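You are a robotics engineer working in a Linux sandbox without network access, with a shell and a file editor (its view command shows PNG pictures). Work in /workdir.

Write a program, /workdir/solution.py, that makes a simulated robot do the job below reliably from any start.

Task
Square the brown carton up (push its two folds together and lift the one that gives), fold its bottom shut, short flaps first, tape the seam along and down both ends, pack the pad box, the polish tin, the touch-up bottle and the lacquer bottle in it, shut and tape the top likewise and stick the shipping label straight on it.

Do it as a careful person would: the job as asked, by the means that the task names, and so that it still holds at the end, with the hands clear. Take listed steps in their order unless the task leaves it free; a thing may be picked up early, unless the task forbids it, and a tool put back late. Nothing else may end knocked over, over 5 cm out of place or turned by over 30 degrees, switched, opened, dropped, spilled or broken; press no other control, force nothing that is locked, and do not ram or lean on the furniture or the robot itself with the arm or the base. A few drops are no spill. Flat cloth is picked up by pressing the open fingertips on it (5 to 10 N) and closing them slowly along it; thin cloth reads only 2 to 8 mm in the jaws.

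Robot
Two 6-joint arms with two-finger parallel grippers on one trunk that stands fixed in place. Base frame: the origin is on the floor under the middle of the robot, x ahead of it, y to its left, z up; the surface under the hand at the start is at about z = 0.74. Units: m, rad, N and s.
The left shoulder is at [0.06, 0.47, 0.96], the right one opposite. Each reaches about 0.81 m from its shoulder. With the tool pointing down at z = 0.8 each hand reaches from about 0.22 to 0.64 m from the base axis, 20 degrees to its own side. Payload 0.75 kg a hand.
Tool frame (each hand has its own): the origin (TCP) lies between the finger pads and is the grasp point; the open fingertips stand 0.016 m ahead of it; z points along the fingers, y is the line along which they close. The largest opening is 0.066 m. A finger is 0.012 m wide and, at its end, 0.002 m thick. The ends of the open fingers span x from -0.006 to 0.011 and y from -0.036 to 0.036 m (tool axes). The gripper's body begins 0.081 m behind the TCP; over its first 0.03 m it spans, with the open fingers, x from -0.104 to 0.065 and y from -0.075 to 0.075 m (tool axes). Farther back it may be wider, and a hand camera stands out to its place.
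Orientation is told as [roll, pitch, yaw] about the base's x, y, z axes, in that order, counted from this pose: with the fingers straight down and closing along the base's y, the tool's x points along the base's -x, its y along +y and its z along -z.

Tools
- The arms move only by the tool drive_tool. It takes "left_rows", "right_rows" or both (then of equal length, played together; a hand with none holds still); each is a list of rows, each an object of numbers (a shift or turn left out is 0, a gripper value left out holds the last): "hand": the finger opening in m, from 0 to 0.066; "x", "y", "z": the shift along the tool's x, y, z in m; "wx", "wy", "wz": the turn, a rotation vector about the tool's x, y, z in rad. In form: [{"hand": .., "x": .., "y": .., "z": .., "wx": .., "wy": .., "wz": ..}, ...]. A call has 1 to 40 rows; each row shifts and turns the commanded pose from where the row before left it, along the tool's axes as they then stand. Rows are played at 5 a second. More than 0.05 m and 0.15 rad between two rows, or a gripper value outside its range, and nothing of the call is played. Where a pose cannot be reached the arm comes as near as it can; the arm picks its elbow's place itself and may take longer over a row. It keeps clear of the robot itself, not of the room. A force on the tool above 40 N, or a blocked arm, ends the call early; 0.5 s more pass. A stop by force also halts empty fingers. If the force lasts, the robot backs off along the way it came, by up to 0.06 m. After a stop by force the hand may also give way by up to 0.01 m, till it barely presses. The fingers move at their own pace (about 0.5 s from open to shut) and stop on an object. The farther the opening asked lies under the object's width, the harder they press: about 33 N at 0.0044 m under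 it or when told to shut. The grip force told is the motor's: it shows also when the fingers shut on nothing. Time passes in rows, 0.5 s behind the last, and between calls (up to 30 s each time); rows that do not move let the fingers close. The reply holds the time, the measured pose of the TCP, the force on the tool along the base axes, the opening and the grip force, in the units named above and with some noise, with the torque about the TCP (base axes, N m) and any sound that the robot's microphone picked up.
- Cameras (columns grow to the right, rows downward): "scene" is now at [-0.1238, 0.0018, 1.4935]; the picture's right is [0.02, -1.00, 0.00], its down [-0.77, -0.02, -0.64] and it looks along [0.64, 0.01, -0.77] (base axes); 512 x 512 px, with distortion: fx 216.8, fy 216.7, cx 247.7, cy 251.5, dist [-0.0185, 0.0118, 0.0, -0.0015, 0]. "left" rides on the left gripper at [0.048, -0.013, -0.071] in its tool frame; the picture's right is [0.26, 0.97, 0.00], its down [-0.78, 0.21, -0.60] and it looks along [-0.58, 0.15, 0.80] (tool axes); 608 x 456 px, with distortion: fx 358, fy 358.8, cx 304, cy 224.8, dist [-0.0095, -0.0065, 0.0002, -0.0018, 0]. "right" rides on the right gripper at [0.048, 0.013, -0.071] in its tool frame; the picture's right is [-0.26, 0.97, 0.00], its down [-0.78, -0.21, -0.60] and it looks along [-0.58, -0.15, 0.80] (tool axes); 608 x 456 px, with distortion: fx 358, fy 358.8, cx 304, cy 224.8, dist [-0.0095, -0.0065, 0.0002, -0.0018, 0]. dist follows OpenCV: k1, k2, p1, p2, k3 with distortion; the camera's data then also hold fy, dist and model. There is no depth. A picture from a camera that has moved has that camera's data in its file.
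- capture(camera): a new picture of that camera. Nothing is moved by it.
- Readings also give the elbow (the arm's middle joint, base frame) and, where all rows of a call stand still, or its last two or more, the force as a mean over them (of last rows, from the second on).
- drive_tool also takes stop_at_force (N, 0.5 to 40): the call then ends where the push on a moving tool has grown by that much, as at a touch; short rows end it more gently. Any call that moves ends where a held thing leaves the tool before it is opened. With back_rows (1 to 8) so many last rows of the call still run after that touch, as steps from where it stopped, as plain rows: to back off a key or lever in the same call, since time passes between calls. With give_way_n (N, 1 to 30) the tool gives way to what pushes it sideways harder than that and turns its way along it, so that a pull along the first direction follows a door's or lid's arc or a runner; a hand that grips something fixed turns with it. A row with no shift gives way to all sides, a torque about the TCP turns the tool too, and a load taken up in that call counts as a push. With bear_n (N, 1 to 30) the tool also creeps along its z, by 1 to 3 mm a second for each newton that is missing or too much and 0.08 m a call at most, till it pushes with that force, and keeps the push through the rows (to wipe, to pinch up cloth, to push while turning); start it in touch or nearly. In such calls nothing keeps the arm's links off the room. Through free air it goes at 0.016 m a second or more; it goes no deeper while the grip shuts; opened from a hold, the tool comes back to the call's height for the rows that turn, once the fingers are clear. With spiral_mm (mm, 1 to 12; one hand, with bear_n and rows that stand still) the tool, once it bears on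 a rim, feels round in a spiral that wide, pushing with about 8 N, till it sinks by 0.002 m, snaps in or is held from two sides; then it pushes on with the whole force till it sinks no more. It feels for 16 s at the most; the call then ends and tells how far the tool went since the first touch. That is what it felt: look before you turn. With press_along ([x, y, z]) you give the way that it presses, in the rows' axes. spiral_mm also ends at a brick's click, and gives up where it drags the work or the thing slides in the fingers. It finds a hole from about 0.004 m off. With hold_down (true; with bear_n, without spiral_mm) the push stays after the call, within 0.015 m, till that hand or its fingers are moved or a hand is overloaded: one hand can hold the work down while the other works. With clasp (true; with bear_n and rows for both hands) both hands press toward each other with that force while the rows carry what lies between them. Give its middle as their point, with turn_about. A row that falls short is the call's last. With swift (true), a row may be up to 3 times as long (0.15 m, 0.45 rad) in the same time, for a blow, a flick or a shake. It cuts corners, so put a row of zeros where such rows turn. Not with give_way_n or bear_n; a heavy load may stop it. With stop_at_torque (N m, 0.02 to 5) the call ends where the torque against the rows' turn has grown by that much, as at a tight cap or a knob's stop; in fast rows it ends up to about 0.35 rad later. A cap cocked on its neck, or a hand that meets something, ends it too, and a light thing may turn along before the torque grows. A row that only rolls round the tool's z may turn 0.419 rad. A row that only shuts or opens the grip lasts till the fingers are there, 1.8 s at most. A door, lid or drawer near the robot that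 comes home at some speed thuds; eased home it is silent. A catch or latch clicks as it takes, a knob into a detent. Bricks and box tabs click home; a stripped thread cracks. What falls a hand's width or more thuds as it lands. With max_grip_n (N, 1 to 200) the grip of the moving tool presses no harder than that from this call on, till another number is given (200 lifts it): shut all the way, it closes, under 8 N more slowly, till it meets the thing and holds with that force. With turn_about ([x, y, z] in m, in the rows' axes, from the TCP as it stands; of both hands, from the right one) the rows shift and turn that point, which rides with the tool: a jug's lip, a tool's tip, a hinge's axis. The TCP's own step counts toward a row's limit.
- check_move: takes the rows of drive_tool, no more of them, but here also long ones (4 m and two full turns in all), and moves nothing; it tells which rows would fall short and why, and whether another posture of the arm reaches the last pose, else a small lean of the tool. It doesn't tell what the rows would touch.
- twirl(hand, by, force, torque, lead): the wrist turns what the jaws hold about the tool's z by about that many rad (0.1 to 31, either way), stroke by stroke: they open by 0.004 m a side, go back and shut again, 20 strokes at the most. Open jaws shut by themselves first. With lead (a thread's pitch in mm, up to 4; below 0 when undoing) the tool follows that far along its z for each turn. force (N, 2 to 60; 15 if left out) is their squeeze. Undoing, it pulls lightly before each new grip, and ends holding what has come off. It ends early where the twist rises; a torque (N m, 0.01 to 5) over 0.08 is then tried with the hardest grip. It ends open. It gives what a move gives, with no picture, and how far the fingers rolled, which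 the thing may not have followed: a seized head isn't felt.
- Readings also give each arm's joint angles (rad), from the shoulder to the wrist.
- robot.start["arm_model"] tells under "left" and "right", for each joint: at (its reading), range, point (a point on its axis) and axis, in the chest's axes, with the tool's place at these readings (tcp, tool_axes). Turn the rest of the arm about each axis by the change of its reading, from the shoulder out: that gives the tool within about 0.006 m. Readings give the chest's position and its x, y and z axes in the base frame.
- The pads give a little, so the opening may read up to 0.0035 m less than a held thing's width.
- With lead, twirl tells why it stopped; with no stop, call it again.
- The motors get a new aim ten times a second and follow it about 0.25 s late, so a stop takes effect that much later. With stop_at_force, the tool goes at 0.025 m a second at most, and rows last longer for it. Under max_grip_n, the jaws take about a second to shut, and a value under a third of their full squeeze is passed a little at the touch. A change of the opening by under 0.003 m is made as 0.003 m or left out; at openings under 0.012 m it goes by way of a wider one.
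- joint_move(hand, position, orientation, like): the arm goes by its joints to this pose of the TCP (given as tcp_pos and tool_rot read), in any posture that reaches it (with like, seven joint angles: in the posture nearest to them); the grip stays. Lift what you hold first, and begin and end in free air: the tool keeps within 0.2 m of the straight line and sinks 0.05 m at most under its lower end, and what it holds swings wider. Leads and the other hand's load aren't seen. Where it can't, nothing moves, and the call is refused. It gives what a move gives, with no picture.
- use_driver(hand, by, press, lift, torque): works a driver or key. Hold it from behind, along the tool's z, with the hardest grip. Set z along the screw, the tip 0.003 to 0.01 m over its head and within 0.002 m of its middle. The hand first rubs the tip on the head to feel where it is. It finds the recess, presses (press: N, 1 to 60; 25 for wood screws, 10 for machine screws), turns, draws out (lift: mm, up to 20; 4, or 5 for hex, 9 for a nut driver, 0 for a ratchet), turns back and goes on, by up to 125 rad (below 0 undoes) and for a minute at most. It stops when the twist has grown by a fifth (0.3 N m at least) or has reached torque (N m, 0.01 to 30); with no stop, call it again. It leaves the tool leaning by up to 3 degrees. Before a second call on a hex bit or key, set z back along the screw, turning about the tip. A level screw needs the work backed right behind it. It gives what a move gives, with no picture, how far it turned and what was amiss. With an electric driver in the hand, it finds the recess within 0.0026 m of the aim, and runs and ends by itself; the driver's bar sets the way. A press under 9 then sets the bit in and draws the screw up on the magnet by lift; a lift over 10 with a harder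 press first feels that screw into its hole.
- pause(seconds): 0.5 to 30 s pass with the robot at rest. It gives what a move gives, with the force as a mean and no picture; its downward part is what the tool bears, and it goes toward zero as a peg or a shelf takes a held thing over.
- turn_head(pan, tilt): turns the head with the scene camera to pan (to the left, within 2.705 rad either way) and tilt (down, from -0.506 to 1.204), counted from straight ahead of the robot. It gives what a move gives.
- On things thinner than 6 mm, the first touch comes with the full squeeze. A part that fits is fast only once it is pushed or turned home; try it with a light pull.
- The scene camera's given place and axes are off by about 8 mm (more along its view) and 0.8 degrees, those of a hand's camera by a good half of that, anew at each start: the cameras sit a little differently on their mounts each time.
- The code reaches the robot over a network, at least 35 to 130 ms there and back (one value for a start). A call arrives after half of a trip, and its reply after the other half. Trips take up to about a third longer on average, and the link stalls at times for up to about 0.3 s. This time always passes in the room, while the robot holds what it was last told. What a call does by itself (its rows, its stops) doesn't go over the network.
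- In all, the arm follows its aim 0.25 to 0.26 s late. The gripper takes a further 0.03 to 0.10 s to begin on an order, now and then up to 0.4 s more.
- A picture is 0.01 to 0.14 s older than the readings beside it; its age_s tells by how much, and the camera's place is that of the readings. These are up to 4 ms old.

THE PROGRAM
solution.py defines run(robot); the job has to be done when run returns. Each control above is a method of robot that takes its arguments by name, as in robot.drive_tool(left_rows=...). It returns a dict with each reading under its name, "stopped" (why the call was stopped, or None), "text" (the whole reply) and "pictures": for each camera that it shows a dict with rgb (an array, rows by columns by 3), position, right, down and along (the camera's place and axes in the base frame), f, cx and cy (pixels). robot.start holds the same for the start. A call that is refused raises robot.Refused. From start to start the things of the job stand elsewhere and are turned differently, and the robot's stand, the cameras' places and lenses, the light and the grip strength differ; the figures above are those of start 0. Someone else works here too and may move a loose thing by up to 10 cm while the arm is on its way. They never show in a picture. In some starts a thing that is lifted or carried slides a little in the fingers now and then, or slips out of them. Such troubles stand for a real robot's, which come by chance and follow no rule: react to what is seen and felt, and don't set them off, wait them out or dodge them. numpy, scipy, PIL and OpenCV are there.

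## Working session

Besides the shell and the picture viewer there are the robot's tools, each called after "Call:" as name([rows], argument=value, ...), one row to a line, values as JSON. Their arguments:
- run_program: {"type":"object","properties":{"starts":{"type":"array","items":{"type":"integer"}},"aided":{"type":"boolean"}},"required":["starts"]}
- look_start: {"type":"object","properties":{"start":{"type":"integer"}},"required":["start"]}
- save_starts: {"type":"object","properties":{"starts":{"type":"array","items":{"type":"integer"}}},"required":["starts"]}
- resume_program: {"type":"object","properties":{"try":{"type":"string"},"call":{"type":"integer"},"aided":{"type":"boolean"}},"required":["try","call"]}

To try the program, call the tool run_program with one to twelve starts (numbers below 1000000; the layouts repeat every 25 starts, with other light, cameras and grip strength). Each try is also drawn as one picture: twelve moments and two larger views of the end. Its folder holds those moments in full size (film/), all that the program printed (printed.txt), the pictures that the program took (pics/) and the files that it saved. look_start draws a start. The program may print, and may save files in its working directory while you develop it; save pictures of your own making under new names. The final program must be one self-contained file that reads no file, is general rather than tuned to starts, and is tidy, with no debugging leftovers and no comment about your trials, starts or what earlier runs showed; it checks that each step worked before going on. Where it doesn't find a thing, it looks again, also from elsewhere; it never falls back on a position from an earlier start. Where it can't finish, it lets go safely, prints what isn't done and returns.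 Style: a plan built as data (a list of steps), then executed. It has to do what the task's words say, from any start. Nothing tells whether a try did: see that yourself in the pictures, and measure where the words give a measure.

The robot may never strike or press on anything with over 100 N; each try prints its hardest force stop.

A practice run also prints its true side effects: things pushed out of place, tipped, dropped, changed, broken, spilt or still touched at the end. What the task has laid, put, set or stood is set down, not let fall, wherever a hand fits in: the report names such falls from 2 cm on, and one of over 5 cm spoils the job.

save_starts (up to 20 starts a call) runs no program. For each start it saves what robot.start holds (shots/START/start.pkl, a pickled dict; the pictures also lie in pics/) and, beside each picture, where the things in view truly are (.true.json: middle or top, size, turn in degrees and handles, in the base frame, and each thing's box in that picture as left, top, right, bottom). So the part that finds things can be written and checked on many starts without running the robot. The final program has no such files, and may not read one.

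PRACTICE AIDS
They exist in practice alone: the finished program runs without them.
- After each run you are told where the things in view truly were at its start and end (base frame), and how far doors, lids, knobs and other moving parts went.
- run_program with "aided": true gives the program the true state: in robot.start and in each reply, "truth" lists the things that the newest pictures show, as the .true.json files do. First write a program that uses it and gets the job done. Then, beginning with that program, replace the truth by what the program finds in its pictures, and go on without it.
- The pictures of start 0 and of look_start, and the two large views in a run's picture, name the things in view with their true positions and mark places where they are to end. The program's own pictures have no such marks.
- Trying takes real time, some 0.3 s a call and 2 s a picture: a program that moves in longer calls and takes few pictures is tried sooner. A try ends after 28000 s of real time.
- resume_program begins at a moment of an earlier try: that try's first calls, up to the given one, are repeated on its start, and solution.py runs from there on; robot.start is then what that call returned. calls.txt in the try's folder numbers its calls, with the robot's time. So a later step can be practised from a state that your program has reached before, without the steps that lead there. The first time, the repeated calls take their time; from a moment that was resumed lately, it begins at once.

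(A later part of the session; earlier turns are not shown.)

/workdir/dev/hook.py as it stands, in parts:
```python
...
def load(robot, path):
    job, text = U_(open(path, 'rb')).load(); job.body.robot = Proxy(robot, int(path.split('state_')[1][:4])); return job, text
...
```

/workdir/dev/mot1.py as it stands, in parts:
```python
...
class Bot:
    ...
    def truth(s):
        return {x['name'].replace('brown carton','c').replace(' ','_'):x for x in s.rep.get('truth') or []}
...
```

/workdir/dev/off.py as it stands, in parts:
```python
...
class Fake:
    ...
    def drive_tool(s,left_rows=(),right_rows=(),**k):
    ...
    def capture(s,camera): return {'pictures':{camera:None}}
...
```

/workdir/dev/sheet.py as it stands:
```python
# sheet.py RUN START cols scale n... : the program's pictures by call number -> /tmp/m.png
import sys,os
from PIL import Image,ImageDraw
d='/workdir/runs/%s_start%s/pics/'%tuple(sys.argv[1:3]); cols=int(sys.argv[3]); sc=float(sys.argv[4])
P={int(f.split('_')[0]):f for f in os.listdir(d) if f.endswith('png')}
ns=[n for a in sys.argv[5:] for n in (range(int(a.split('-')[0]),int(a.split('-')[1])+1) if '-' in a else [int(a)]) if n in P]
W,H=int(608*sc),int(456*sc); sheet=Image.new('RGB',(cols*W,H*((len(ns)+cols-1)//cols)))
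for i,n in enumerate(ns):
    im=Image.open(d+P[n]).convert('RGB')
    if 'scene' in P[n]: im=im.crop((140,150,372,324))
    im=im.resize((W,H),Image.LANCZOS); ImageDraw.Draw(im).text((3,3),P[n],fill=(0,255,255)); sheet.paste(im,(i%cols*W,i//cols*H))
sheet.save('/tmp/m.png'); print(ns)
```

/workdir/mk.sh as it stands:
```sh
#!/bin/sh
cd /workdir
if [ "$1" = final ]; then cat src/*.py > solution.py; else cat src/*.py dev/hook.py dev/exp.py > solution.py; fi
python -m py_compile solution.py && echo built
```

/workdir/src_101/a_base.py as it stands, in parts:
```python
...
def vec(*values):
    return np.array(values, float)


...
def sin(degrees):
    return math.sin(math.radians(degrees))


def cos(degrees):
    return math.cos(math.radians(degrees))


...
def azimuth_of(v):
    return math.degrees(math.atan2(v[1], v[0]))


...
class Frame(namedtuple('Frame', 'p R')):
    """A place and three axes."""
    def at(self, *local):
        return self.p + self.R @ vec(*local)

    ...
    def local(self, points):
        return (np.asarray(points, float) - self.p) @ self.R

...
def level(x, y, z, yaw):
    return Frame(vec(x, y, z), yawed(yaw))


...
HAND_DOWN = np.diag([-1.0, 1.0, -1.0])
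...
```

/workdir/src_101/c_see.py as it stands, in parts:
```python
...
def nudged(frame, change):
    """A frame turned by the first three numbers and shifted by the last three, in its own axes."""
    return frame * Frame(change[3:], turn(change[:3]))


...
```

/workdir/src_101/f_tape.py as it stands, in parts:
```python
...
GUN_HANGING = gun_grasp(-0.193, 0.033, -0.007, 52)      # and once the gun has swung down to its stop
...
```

View /tmp/m.png

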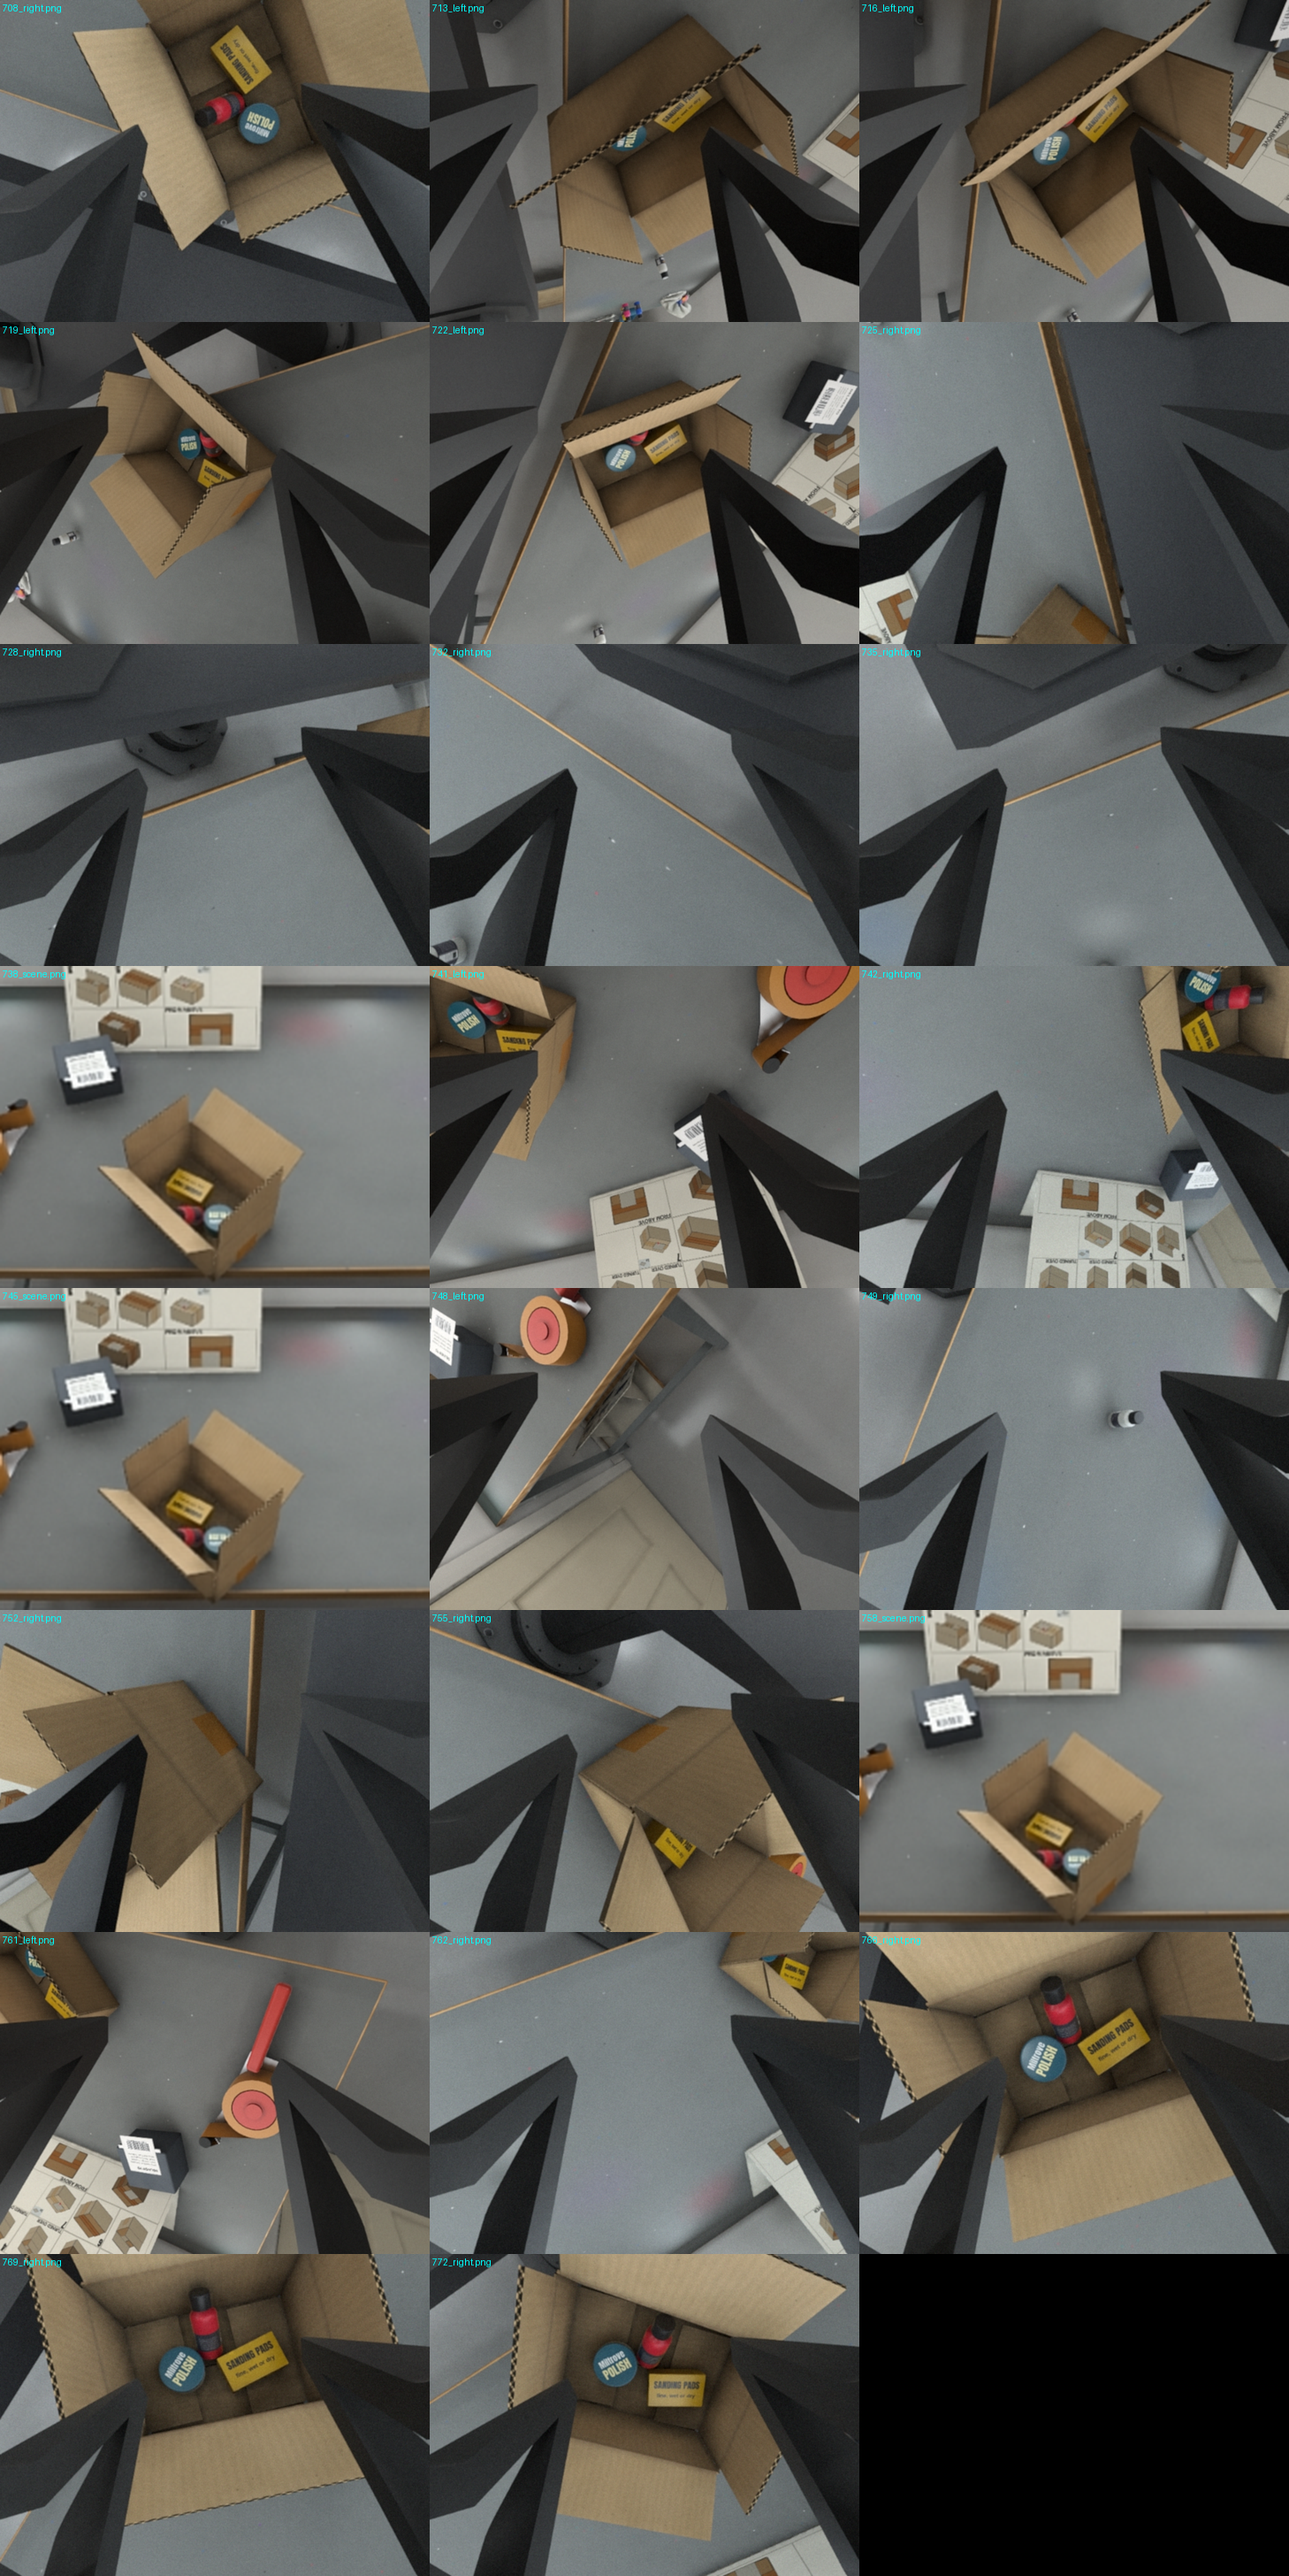

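```bash
cd /workdir && ls runs/102_start129/pics | grep png | sort -n | sed -n '/^6[6-9]/p;/^70/p' | tr '\n' ' '; echo; awk 'NR>=655 && NR<=712' runs/102_start129/calls.txt | cut -c1-220
```

```text
661_scene.png 672_right.png 675_right.png 678_right.png 681_scene.png 682_left.png 683_right.png 687_right.png 699_scene.png 708_right.png 
655 1241.2 s capture
656 1242.1 s joint_move
657 1242.8 s drive_tool
658 1244.4 s drive_tool
659 1247.6 s drive_tool
660 1249.2 s drive_tool
661 1253.4 s drive_tool
662 1257.0 s drive_tool
663 1258.2 s pause
664 1258.3 s capture
665 1265.4 s drive_tool
666 1266.4 s joint_move
667 1270.0 s drive_tool
668 1271.2 s pause
669 1271.2 s capture
670 1272.9 s drive_tool
671 1274.0 s pause
672 1274.1 s capture
673 1278.1 s drive_tool
674 1279.3 s pause
675 1279.4 s capture
676 1282.6 s drive_tool
677 1283.8 s pause
678 1283.9 s capture
679 1293.1 s drive_tool
680 1294.3 s pause
681 1294.4 s capture
682 1300.1 s drive_tool
683 1301.3 s pause
684 1301.4 s capture
685 1306.3 s drive_tool
686 1307.5 s pause
687 1307.6 s capture
688 1310.3 s drive_tool
689 1311.6 s pause
690 1311.7 s capture
691 1315.5 s drive_tool
692 1316.7 s pause
693 1316.7 s capture
694 1318.8 s drive_tool
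695 1320.0 s pause
696 1320.0 s capture
697 1320.2 s capture
698 1333.2 s drive_tool
699 1334.4 s pause
700 1334.5 s capture
701 1337.5 s drive_tool
702 1338.7 s pause
703 1338.8 s capture
704 1338.9 s capture
705 1353.3 s drive_tool
706 1354.5 s pause
707 1354.5 s capture
708 1358.7 s drive_tool
709 1359.9 s pause
710 1360.0 s capture
711 1363.3 s drive_tool
712 1364.5 s pause
```

```bash
cd /workdir && awk 'NR>=630 && NR<=665' runs/102_start129/calls.txt | cut -c1-220 | tr '\n' ';'; python dev/sheet.py 102 129 2 1.0 687 699 708 
```

```text
630 1197.0 s pause;631 1197.0 s capture;632 1199.7 s drive_tool;633 1201.1 s pause;634 1201.2 s capture;635 1207.3 s drive_tool;636 1208.7 s pause;637 1208.7 s capture;638 1208.9 s capture;639 1209.0 s capture;640 1211.4 s drive_tool;641 1216.0 s drive_tool;642 1217.2 s pause;643 1217.3 s capture;644 1218.7 s drive_tool;645 1219.7 s drive_tool;646 1220.7 s drive_tool;647 1221.7 s drive_tool;648 1223.5 s drive_tool;649 1226.7 s drive_tool;650 1227.8 s pause;651 1230.0 s drive_tool;652 1238.8 s drive_tool;653 1239.8 s drive_tool;654 1241.1 s pause;655 1241.2 s capture;656 1242.1 s joint_move;657 1242.8 s drive_tool;658 1244.4 s drive_tool;659 1247.6 s drive_tool;660 1249.2 s drive_tool;661 1253.4 s drive_tool;662 1257.0 s drive_tool;663 1258.2 s pause;664 1258.3 s capture;665 1265.4 s drive_tool;[687, 699, 708]
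```

View /tmp/m.png

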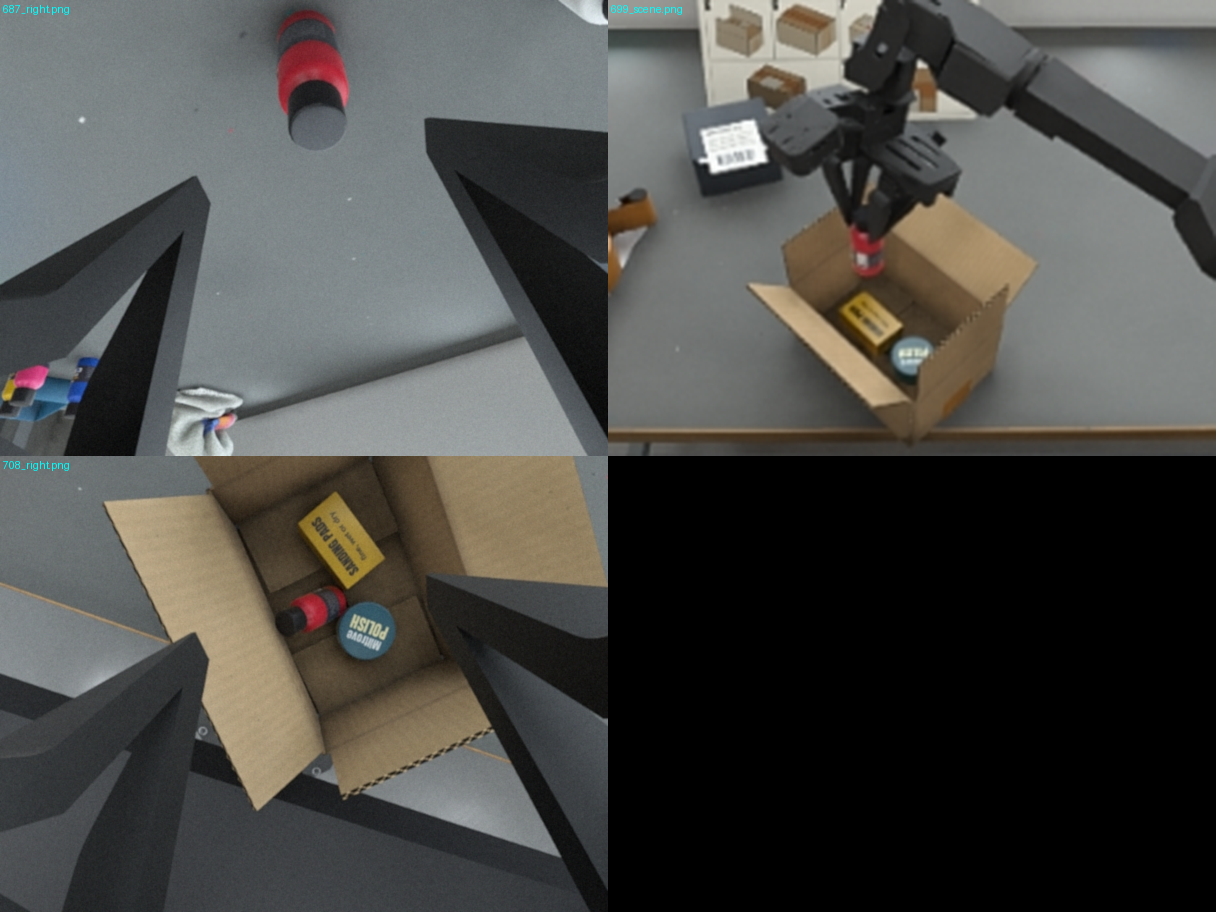

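```bash
cd /workdir; grep -n "is_upright" -A3 src/a_base.py; cat dev/exp.py; cat dev/exp_drops.py
```

```text
128:    def is_upright(self):
129-        return self.R[2, 2] > 0.9
130-
131-    @property
S_ = start_number(); TRIES = 9
UNTIL = {126: 'tape the top', 129: 'pack the touch-up bottle', 130: 'square the carton up', 135: 'set the goods aside'}.get(S_)
_lay = lay_tape
def lay_tape(job):
    if job.lower:
        WATCH[:] = ['scene', 'right']
    try: _lay(job)
    finally: WATCH[:] = []
_co = carry_out
def carry_out(job, step):
    return _co(job, step._replace(tries=1) if step.text in ('tape the top', 'pack the touch-up bottle') else step)
_sg = set_good
def set_good(job, side, frame, height, slant=1):
    if job.held[side][0] is TOUCH_UP and slant == 0:
        SPLIT[:] = ['set_good']; EXTRA[0] = lambda: str({k: v for k, v in job.body.robot.T.get('touch-up_bottle', {}).items() if k in ('centre', 'tilt')}) + mm(job.body.tool('right').p) + mm([job.body.opening('right')])
    try: _sg(job, side, frame, height, slant)
    finally: SPLIT[:] = []
if S_ == 129: stepwise(4, ['right'])
S_ = start_number()
DROPS = {115: ('put_gun_back', 1, .7), 116: ('put_gun_back', 2, .8), 118: ('approach', 1, .35), 121: ('put_gun_back', 1, .55), 122: ('put_gun_back', 2, .97), 123: ('approach', 2, .5)}
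if S_ == 119: UNTIL = 'set the goods aside'
if S_ in (115, 118, 121): UNTIL = 'turn it over'
_play = Body.play; CNT = [0]
def play_(self, tracks, **k):
    d = DROPS.get(S_); job = JOB[0]
    if d and job and job.held.get('left', (0,))[0] is GUN and list(tracks) == ['left'] and len(tracks['left']) > 12 and caller(2, 2) == 'travel<' + d[0]:
        CNT[0] += 1
        if CNT[0] == d[1]:
            n = int(len(tracks['left']) * d[2]); _play(self, {'left': tracks['left'][:n]}, **k)
            log('   DROP at', mm(self.tool('left').p), n, len(tracks['left']))
            self.reply = self.robot.drive_tool(left_rows=[{'hand': .04}] * 4); self.reply = self.robot.pause(seconds=2); self.arms['left'].restart(self.reply)
            raise Failure('dropped on purpose')
    return _play(self, tracks, **k)
Body.play = play_
```

```bash
cd /workdir && cat runs/102_start126/printed.txt; ls runs/104_start126; cat runs/104_start126/printed.txt | cut -c1-400 | head -40; awk 'NR>=785 && NR<=880' runs/102_start126/calls.txt | sed 's/ s / /; s/drive_tool/d/' | tr '\n' ';'
```

```text
Trying to set the goods aside: stopped in row 8 (right hand): the held thing left the tool; the commanded pose is now the measured one.
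Trying to tape the top: the roller has slipped off the lid.
Trying to tape the top: the roller has slipped off the lid.
Trying to tape the top: the roller has slipped off the lid.
Trying to tape the top: the roller has slipped off the lid.
Not done: tape the top; stick the label on; take the hands away
calls.txt
film
film.png
pics
printed.txt
solution.py
truth.json
left_tcp_pos [0.2398, -0.104, 1.0666]
right_tcp_pos [0.3926, 0.0462, 0.8678]
right_tool_rot [0.079, -0.719, 1.598]
right_opening 0.0653
left_ft_force [-2.6, 11.0, -11.2]
right_ft_force [-6.7, -6.6, 16.4]
785 1529.3 pause;786 1530.8 d;787 1531.8 d;788 1533.0 pause;789 1533.2 capture;790 1538.9 d;791 1543.8 d;792 1545.0 pause;793 1545.1 capture;794 1545.3 capture;795 1546.6 d;796 1547.7 d;797 1548.7 d;798 1549.7 d;799 1553.6 d;800 1557.0 d;801 1558.3 d;802 1559.5 d;803 1561.5 d;804 1562.8 d;805 1564.4 d;806 1565.7 pause;807 1565.8 capture;808 1569.6 d;809 1570.4 d;810 1571.4 d;811 1572.3 d;812 1574.7 d;813 1575.6 d;814 1579.8 d;815 1581.8 d;816 1583.1 pause;817 1583.2 capture;818 1584.1 d;819 1586.4 d;820 1590.6 d;821 1592.6 d;822 1593.9 pause;823 1594.0 capture;824 1594.9 d;825 1597.0 d;826 1601.2 d;827 1603.3 d;828 1604.6 pause;829 1604.7 capture;830 1605.6 d;831 1607.7 d;832 1611.9 d;833 1617.0 d;834 1620.0 d;835 1620.8 d;836 1626.3 d;837 1628.3 d;838 1629.6 pause;839 1629.7 capture;840 1630.8 d;841 1632.9 d;842 1638.3 d;843 1639.7 d;844 1641.2 d;845 1642.8 d;846 1643.8 d;847 1648.5 d;848 1649.3 joint_move;849 1655.6 d;850 1657.2 d;851 1658.6 d;852 1662.9 d;853 1664.5 d;854 1666.3 d;855 1669.2 d;856 1670.4 pause;857 1670.6 capture;858 1670.7 capture;859 1670.9 capture;860 1675.7 d;861 1676.9 pause;862 1677.0 capture;863 1677.2 capture;864 1677.4 capture;865 1689.6 d;866 1690.9 d;867 1692.1 pause;868 1692.2 capture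;869 1697.6 d;870 1698.8 pause;871 1699.0 capture;872 1703.1 d;873 1704.3 pause;874 1704.5 capture;875 1704.6 capture;876 1704.8 capture;877 1711.6 d;878 1715.1 d;879 1716.4 pause;880 1716.5 capture;
```

```bash
cd /workdir && cp solution.py /tmp/final_101.py && cat > solution.py <<'EOF'
import json, numpy as np
from scipy.spatial.transform import Rotation as Ro
HD = np.diag([-1., 1, -1])
def run(robot):
    S = {'r': robot.start, 'n': 0}
    def tool(): return Ro.from_euler('xyz', S['r']['left_tool_rot']).as_matrix() @ HD
    def show(tag):
        robot.capture(camera='right'); robot.capture(camera='left'); r = robot.capture(camera='scene'); T = {x['name']: x for x in r['truth']}
        json.dump(dict(truth=r['truth'], rep={k: v for k, v in S['r'].items() if k.startswith(('left_', 'right_'))}), open('t%d.json' % S['n'], 'w')); S['n'] += 1
        print(tag, [l for l in S['r']['text'].split('\n') if l.startswith('heard')], S['r']['stopped'], S['r']['left_tcp_pos'], S['r']['left_ft_force'])
    def move(v, n):
        d = np.array(v) @ tool() / n
        S['r'] = robot.drive_tool(left_rows=[dict(x=d[0], y=d[1], z=d[2])] * n)
    show('start')
    a = np.radians(42); seam, across = np.array([np.cos(a), np.sin(a), 0]), np.array([-np.sin(a), np.cos(a), 0])
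    move(seam * .02, 5); show('fwd')
    move(-seam * .03, 6); show('back')
    move(-across * .015, 4); show('side')
    move(seam * .04, 8); show('fwd')
    move([0, 0, -.015], 4); show('down')
    move(seam * .03, 6); show('fwd')
EOF
```

```text
(no output)
```

Call:
resume_program(try="102_start126", call=812, aided=true)

```text
start 126: the program ran to its end; ended at 1588 s after 27 calls; force stops 0; side effects: parcel back top is still touched; parcel front top is still touched; parcel gun is still touched; picture: runs/105_start126/film.png
truly, at the start (base frame, m): pad box middle [0.604, 0.056, 0.754], turned 46.0 degrees; brown carton inside top [0.318, 0.145, 0.813], turned -90.0 degrees; polish tin middle [0.437, -0.235, 0.753], turned 12.0 degrees; touch-up bottle middle [0.598, -0.302, 0.777], turned -30.0 degrees; lacquer bottle middle [0.612, -0.198, 0.777], turned -174.0 degrees; shipping label middle [0.576, 0.24, 0.815], turned -90.0 degrees; brown carton left wall middle [0.363, 0.175, 0.748], turned to 2.0 degrees (shut 90.0, open 0.0); brown carton left bottom flap middle [0.281, 0.175, 0.748], turned to 0.0 degrees (shut 90.0, open 0.0); brown carton left top flap middle [0.445, 0.175, 0.748], turned to 0.0 degrees (shut 90.0, open 0.0); brown carton front bottom flap middle [0.277, 0.145, 0.742], turned to 0.0 degrees (shut 90.0, open 0.0); brown carton front top flap middle [0.449, 0.145, 0.742], turned to 0.0 degrees (shut 90.0, open 0.0); red tape gun middle [0.407, 0.384, 0.769], turned 2.0 degrees; brown carton back wall middle [0.363, 0.005, 0.751], turned to 178.0 degrees (shut 90.0, open 0.0); brown carton back bottom flap middle [0.277, 0.005, 0.751], turned to 0.0 degrees (shut 90.0, open 0.0); brown carton back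 top flap middle [0.449, 0.005, 0.751], turned to 0.0 degrees (shut 90.0, open 0.0); label feeder middle [0.614, 0.24, 0.777], turned -90.0 degrees
truly, at the end (base frame, m): shipping label middle [0.576, 0.24, 0.815], turned -90.0 degrees; brown carton front top flap middle [0.376, -0.017, 0.843], turned to 90.4 degrees (shut 90.0, open 0.0); brown carton back top flap middle [0.321, 0.03, 0.843], turned to 90.3 degrees (shut 90.0, open 0.0); red tape gun middle [0.301, -0.053, 1.003], turned -177.0 degrees; brown carton back wall middle [0.295, 0.055, 0.792], turned to 92.2 degrees (shut 90.0, open 0.0); brown carton right top flap middle [0.301, -0.04, 0.839], turned to 90.4 degrees (shut 90.0, open 0.0); brown carton right wall middle [0.277, -0.066, 0.792], turned to 87.8 degrees (shut 90.0, open 0.0); label feeder middle [0.614, 0.24, 0.777], turned -90.0 degrees; carton leaflet middle [0.817, 0.06, 0.873], turned -90.0 degrees
truly, parts that move: brown carton left wall turns from 90 (shut) to 0 (open) degrees: 2 at the start, 2 to 135 on the way, 87.8 at the end; brown carton left bottom flap turns from 90 (shut) to 0 (open) degrees: 0 at the start, 0 to 148.9 on the way, 89.7 at the end; brown carton left top flap turns from 90 (shut) to 0 (open) degrees: 0 at the start, 0 to 148.8 on the way, 90.4 at the end; brown carton front bottom flap turns from 90 (shut) to 0 (open) degrees: 0 at the start, -50.5 to 90.3 on the way, 90 at the end; brown carton front top flap turns from 90 (shut) to 0 (open) degrees: 0 at the start, -77.4 to 90.4 on the way, 90.4 at the end; brown carton back wall turns from 90 (shut) to 0 (open) degrees: 178 at the start, 45 to 178 on the way, 92.2 at the end; brown carton back bottom flap turns from 90 (shut) to 0 (open) degrees: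 0 at the start, -48.2 to 90.4 on the way, 90 at the end; brown carton back top flap turns from 90 (shut) to 0 (open) degrees: 0 at the start, -87.1 to 90.4 on the way, 90.3 at the end
start [] None [0.2838, -0.0667, 1.0558] [2.8, -16.9, 6.2]
fwd [] None [0.298, -0.0529, 1.0557] [4.4, -16.6, 7.2]
back [] None [0.2793, -0.065, 1.0558] [-4.5, 15.1, -6.8]
side [] None [0.2875, -0.0782, 1.0557] [-6.4, 16.4, -9.6]
fwd ['heard: rip, rip'] None [0.3165, -0.0571, 1.0556] [4.4, -17.3, 7.0]
down [] None [0.3184, -0.0566, 1.0554] [4.5, -11.2, 13.4]
fwd ['heard: rip'] None [0.3298, -0.0437, 1.0554] [3.9, -14.8, 12.5]
```

```bash
cd /workdir && export OMP_NUM_THREADS=1 OPENBLAS_NUM_THREADS=1 && ./mk.sh final && cmp solution.py /tmp/final_101.py && echo restored; cat > /tmp/r.py <<'EOF'
import json,sys
sys.path.insert(0,'/workdir')
from solution import *
np.set_printoptions(suppress=True,precision=4,linewidth=200)
for n in range(7):
    d=json.load(open('/workdir/runs/105_start126/t%d.json'%n)); T={x['name']:x for x in d['truth']}; rep=d['rep']
    if n==0: print(T['red tape gun']); print([k for k in T])
    t=T['red tape gun']
    f,b=(vec(*T['brown carton %s top flap'%s]['centre']) for s in ('front','back'))
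    box=level(*(f+b)/2, azimuth_of(b-f)-90)
    tool=Frame(vec(*rep['left_tcp_pos']),Rotation.from_euler('xyz',rep['left_tool_rot']).as_matrix()@HAND_DOWN)
    mine=tool*GUN_HANGING.inverse
    def res(v):
        g=nudged(mine,v); return np.r_[(g.at(-.1415,.0505,0)-t['centre'])/.0005,(g.at(-.2345,.0335,0)-t['handles'][0])/.0005,(np.degrees(np.arccos(g.R[2,2]))-t['tilt'])/.5,v[:3]/.05]
    g=nudged(mine,least_squares(res,np.zeros(6)).x); L=box.inverse*g; G=g.inverse*tool
    print(n,'box',box.p,round(box.yaw,1),'ROLLER',L.p,'pitch %d roll %d yaw %d'%(np.degrees(np.arctan2(-L.R[2,0],-L.R[0,0])),np.degrees(np.arcsin(L.R[2,2])),np.degrees(np.arcsin(L.R[0,2]))),'mine',box.local(mine.p),'grasp',G.p,rep['left_joint angles'])
EOF
python /tmp/r.py; grep -h "ROLLER" runs/103_start126/log.txt | grep -E "roll " | cut -c1-60,150-330 | tail -30
```

```text
built
restored
{'name': 'red tape gun', 'centre': [0.259, -0.075, 1.0], 'size': [0.307, 0.125, 0.058], 'yaw': 168.0, 'tilt': 87, 'foot_top_z': [0.843, 1.157], 'handles': [[0.277, -0.063, 1.093]]}
['shipping label', 'brown carton front top flap', 'brown carton back top flap', 'red tape gun', 'brown carton back wall', 'brown carton right top flap', 'brown carton right wall', 'label feeder', 'carton leaflet']
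0 box [0.3485 0.0065 0.843 ] 49.5 ROLLER [-0.0754  0.022   0.0142] pitch 87 roll 3 yaw 1 mine [-0.0891  0.0147  0.0175] grasp [-0.1984  0.0302 -0.0097] [1.255, 0.391, 0.0, 1.178, -0.279, 0.988, 0.688]
1 box [0.3485 0.0065 0.843 ] 49.5 ROLLER [-0.0557  0.0206  0.0142] pitch 87 roll 3 yaw 1 mine [-0.0692  0.0123  0.0174] grasp [-0.1983  0.0302 -0.0101] [1.218, 0.358, 0.0, 1.23, -0.265, 0.958, 0.656]
2 box [0.3485 0.0065 0.843 ] 49.5 ROLLER [-0.0745  0.0266  0.0147] pitch 88 roll 3 yaw 0 mine [-0.089   0.0194  0.0176] grasp [-0.1982  0.03   -0.0097] [1.267, 0.382, 0.0, 1.189, -0.297, 0.995, 0.705]
3 box [0.3485 0.0065 0.843 ] 49.5 ROLLER [-0.08    0.0151  0.0149] pitch 88 roll 3 yaw -1 mine [-0.0946  0.005   0.0175] grasp [-0.1982  0.0296 -0.0097] [1.258, 0.445, 0.0, 1.091, -0.283, 1.028, 0.688]
4 box [0.3485 0.0065 0.843 ] 49.5 ROLLER [-0.0511  0.0096  0.0149] pitch 86 roll 5 yaw 1 mine [-0.0607 -0.0041  0.0173] grasp [-0.1978  0.0304 -0.009 ] [1.185, 0.4, 0.0, 1.164, -0.237, 0.974, 0.613]
5 box [0.3485 0.0065 0.843 ] 49.5 ROLLER [-0.0514  0.0115  0.0148] pitch 85 roll 6 yaw 2 mine [-0.0592 -0.0112  0.0168] grasp [-0.1978  0.0309 -0.0091] [1.182, 0.382, 0.0, 1.204, -0.248, 0.922, 0.607]
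6 box [0.3485 0.0065 0.843 ] 49.5 ROLLER [-0.0426  0.0112  0.0148] pitch 83 roll 6 yaw 2 mine [-0.0469 -0.0117  0.0166] grasp [-0.1973  0.0309 -0.0088] [1.141, 0.347, 0.0, 1.26, -0.202, 0.881, 0.567]
   #454 c112 roll 0.115,-0.04,35,-6.5,-1 fb=90 kb=90 lb=90 l ROLLER (116 9 -46) pitch 39 roll 2 yaw 0 | mine (103 2 -36)
   #455 c112 roll 0.135,0.03,58,0,0 fb=90 kb=90 lb=90 lw=89 ER (149 5 26) pitch 62 roll 1 yaw 0 | mine (134 0 28)
   #456 c112 lay_tape -0.03,-0.16,0.05,0 fb=90 kb=90 lb=90 lOLLER (150 5 26) pitch 62 roll 1 yaw 0 | mine (134 -1 29)
   #842 c219 tighten_grip wait ft=52 kt=52 lb=89 lt=90 lw=89ER (356 131 -49) pitch 129 roll 48 yaw 28 | mine (351 134 -51)
   #850 c222 roll -0.138,-0.03,92,0,0 ft=52 kt=52 lw=89 rt=9 yaw 1 | mine (-139 -2 -32)
   #856 c226 roll -0.13,-0.043,92,0,0 ft=52 kt=52 lt=90 rt=991 roll 0 yaw 0 | mine (-129 -1 -49)
   #863 c228 lay_tape 0.065,0,0,20 ft=90 kt=90 rt=90 c(408 - yaw 0 | mine (-129 -1 -42)
   #866 c230 roll -0.118,-0.043,92,0,0 ft=90 kt=90 rt=90 c(4roll 0 yaw 0 | mine (-119 0 -42)
   #869 c232 roll -0.115,-0.043,92,6.1,0 ft=90 kt=90 rt=90 croll 0 yaw 0 | mine (-102 -3 -42)
   #872 c234 roll -0.115,-0.012,92,6.1,1 ft=90 kt=90 rt=90 c roll 0 yaw -2 | mine (-97 -1 -12)
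   #875 c236 roll -0.115,-0.004,92,0,1 ft=90 kt=90 rt=90 c(4l 0 yaw 0 | mine (-112 -3 8)
   #878 c238 roll -0.117,0.018,92,0,1 ft=90 kt=90 rt=90 c(40ll 0 yaw 0 | mine (-119 0 21)
   #883 c241 roll -0.076,0.012,92,0,-14 ft=90 kt=90 rt=90 | 11)
   #886 c243 roll -0.081,0.012,92,0,-14 ft=90 kt=90 rt=90 | 10)
   #889 c245 roll -0.088,0.012,92,0,-14 ft=90 kt=90 rt=90 | 9)
   #892 c247 roll -0.089,0.012,92,0,-14 ft=90 kt=90 rt=90 |  8)
   #895 c249 roll -0.066,0.012,87,0,-14 ft=90 kt=90 rt=90 | 5 9)
   #898 c251 lay_tape -0.03,-0.16,0.05,0 ft=90 kt=90 rt=90 croll 2 yaw 0 | mine (-78 5 9)
   #901 c253 roll -0.0408,0.012,78.2,0,-14 ft=90 kt=90 rt=90 roll 2 yaw 0 | mine (-36 -1 9)
   #904 c255 roll -0.0157,0.012,69.4,0,-13 ft=90 kt=90 rt=90 roll 2 yaw 0 | mine (-16 -1 9)
   #907 c257 roll 0.0095,0.012,61.2,0,-12 ft=90 kt=90 rt=90 ll 1 yaw 2 | mine (12 1 8)
   #910 c259 roll 0.0347,0.012,53.8,0,-11 ft=90 kt=90 rt=90 oll 1 yaw 1 | mine (33 1 6)
   #913 c261 roll 0.0598,0.012,46.4,0,-10 ft=90 kt=90 rt=90 oll 1 yaw 0 | mine (63 -1 5)
   #916 c263 roll 0.085,0.012,39,0,-9 ft=90 kt=90 rt=90 c(40 1 yaw 1 | mine (84 -1 4)
   #919 c265 lay_tape -0.05,0,0,15 ft=90 kt=90 rt=90 | miss 
   #922 c267 roll 0.121,-0.011,35,0,-1 ft=90 kt=90 rt=90 | m1)
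   #925 c269 roll 0.115,-0.011,35,-6.5,-1 ft=90 kt=90 rt=90 05 3 -13)
   #928 c271 roll 0.115,-0.04,35,-6.5,-1 ft=90 kt=90 rt=90 |0 -35)
   #931 c273 roll 0.135,0.03,58,0,0 ft=90 kt=90 rt=90 | miss
   #934 c275 lay_tape -0.03,-0.16,0.05,0 ft=90 kt=90 lw=89 r (149 7 30) pitch 63 roll 1 yaw 0 | mine (134 1 34)
```

```bash
cd /workdir && export OMP_NUM_THREADS=1 OPENBLAS_NUM_THREADS=1 && python - <<'EOF'
import json,numpy as np
T=json.load(open('runs/104_start126/truth.json'))
T=T if isinstance(T,list) else T.get('truth',T)
T={x['name']:x for x in T} if isinstance(T,list) else T
for k,x in T.items():
    if 'carton' in k or 'gun' in k: print(k,x.get('centre'),x.get('yaw'),x.get('now'))
T={x['name']:x for x in json.load(open('runs/105_start126/t0.json'))['truth']}
print()
for k,x in T.items():
    if 'carton' in k or 'gun' in k: print(k,x.get('centre'),x.get('yaw'),x.get('now'))
EOF
ls runs/105_start126/pics | grep png | head -5; ls runs/102_start126/pics | grep png | sort -n | awk -F_ '$1>820 && $1<900' | tr '\n' ' '; grep -E "LOOK|confirm_carton" runs/103_start126/log.txt | tail -6 | cut -c1-220
```

```text
brown carton front top flap [0.376, -0.017, 0.843] None 90.3
brown carton back top flap [0.321, 0.03, 0.843] None 90.3
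red tape gun [0.218, -0.113, 1.009] -167.0 None
brown carton back wall [0.295, 0.055, 0.792] None 92.2
brown carton right top flap [0.301, -0.04, 0.839] None 90.1
brown carton right wall [0.277, -0.066, 0.792] None 87.8
carton leaflet [0.817, 0.06, 0.873] -90.0 None

brown carton front top flap [0.376, -0.017, 0.843] None 90.4
brown carton back top flap [0.321, 0.03, 0.843] None 90.4
red tape gun [0.259, -0.075, 1.0] 168.0 None
brown carton back wall [0.295, 0.055, 0.792] None 92.2
brown carton right top flap [0.301, -0.04, 0.839] None 90.3
brown carton right wall [0.277, -0.066, 0.792] None 87.8
carton leaflet [0.817, 0.06, 0.873] -90.0 None
874_right.png
875_left.png
876_scene.png
878_right.png
879_left.png
833_left.png 837_scene.png 838_left.png 851_left.png 861_left.png 867_left.png 873_left.png 884_left.png    fit #794 c207 confirm_carton sup 0.95 seen 277 [-0.     0.001  0.003]
   LOOK #806 c210 (347 2 842) y43.8 [ 91 108 -49  80 -45] | true ft=-44 kb=90 kt=-49 lt=90 lw=89 rb=89 rt=90 mid(346 3 792) c(396 -48 792) y-136 t90
   fit #811 c213 confirm_carton sup 0.87 seen 305 [-0.     0.    -0.191]
   LOOK #825 c216 (354 -8 842) y45.1 [ 90 115  53  83  52] | true ft=52 kt=52 lb=89 lt=90 lw=89 rt=90 mid(354 -6 792) c(405 -57 792) y-135 t90
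   fit #852 c223 confirm_carton sup 0.82 seen 50 [-0.004  0.001 -1.315]
   LOOK #947 c278 (357 -8 842) y46.3 [ 90 110  86  83  87] | true ft=90 kt=90 lt=90 lw=89 rt=90 mid(356 -7 792) c(408 -56 792) y-134 t90
```

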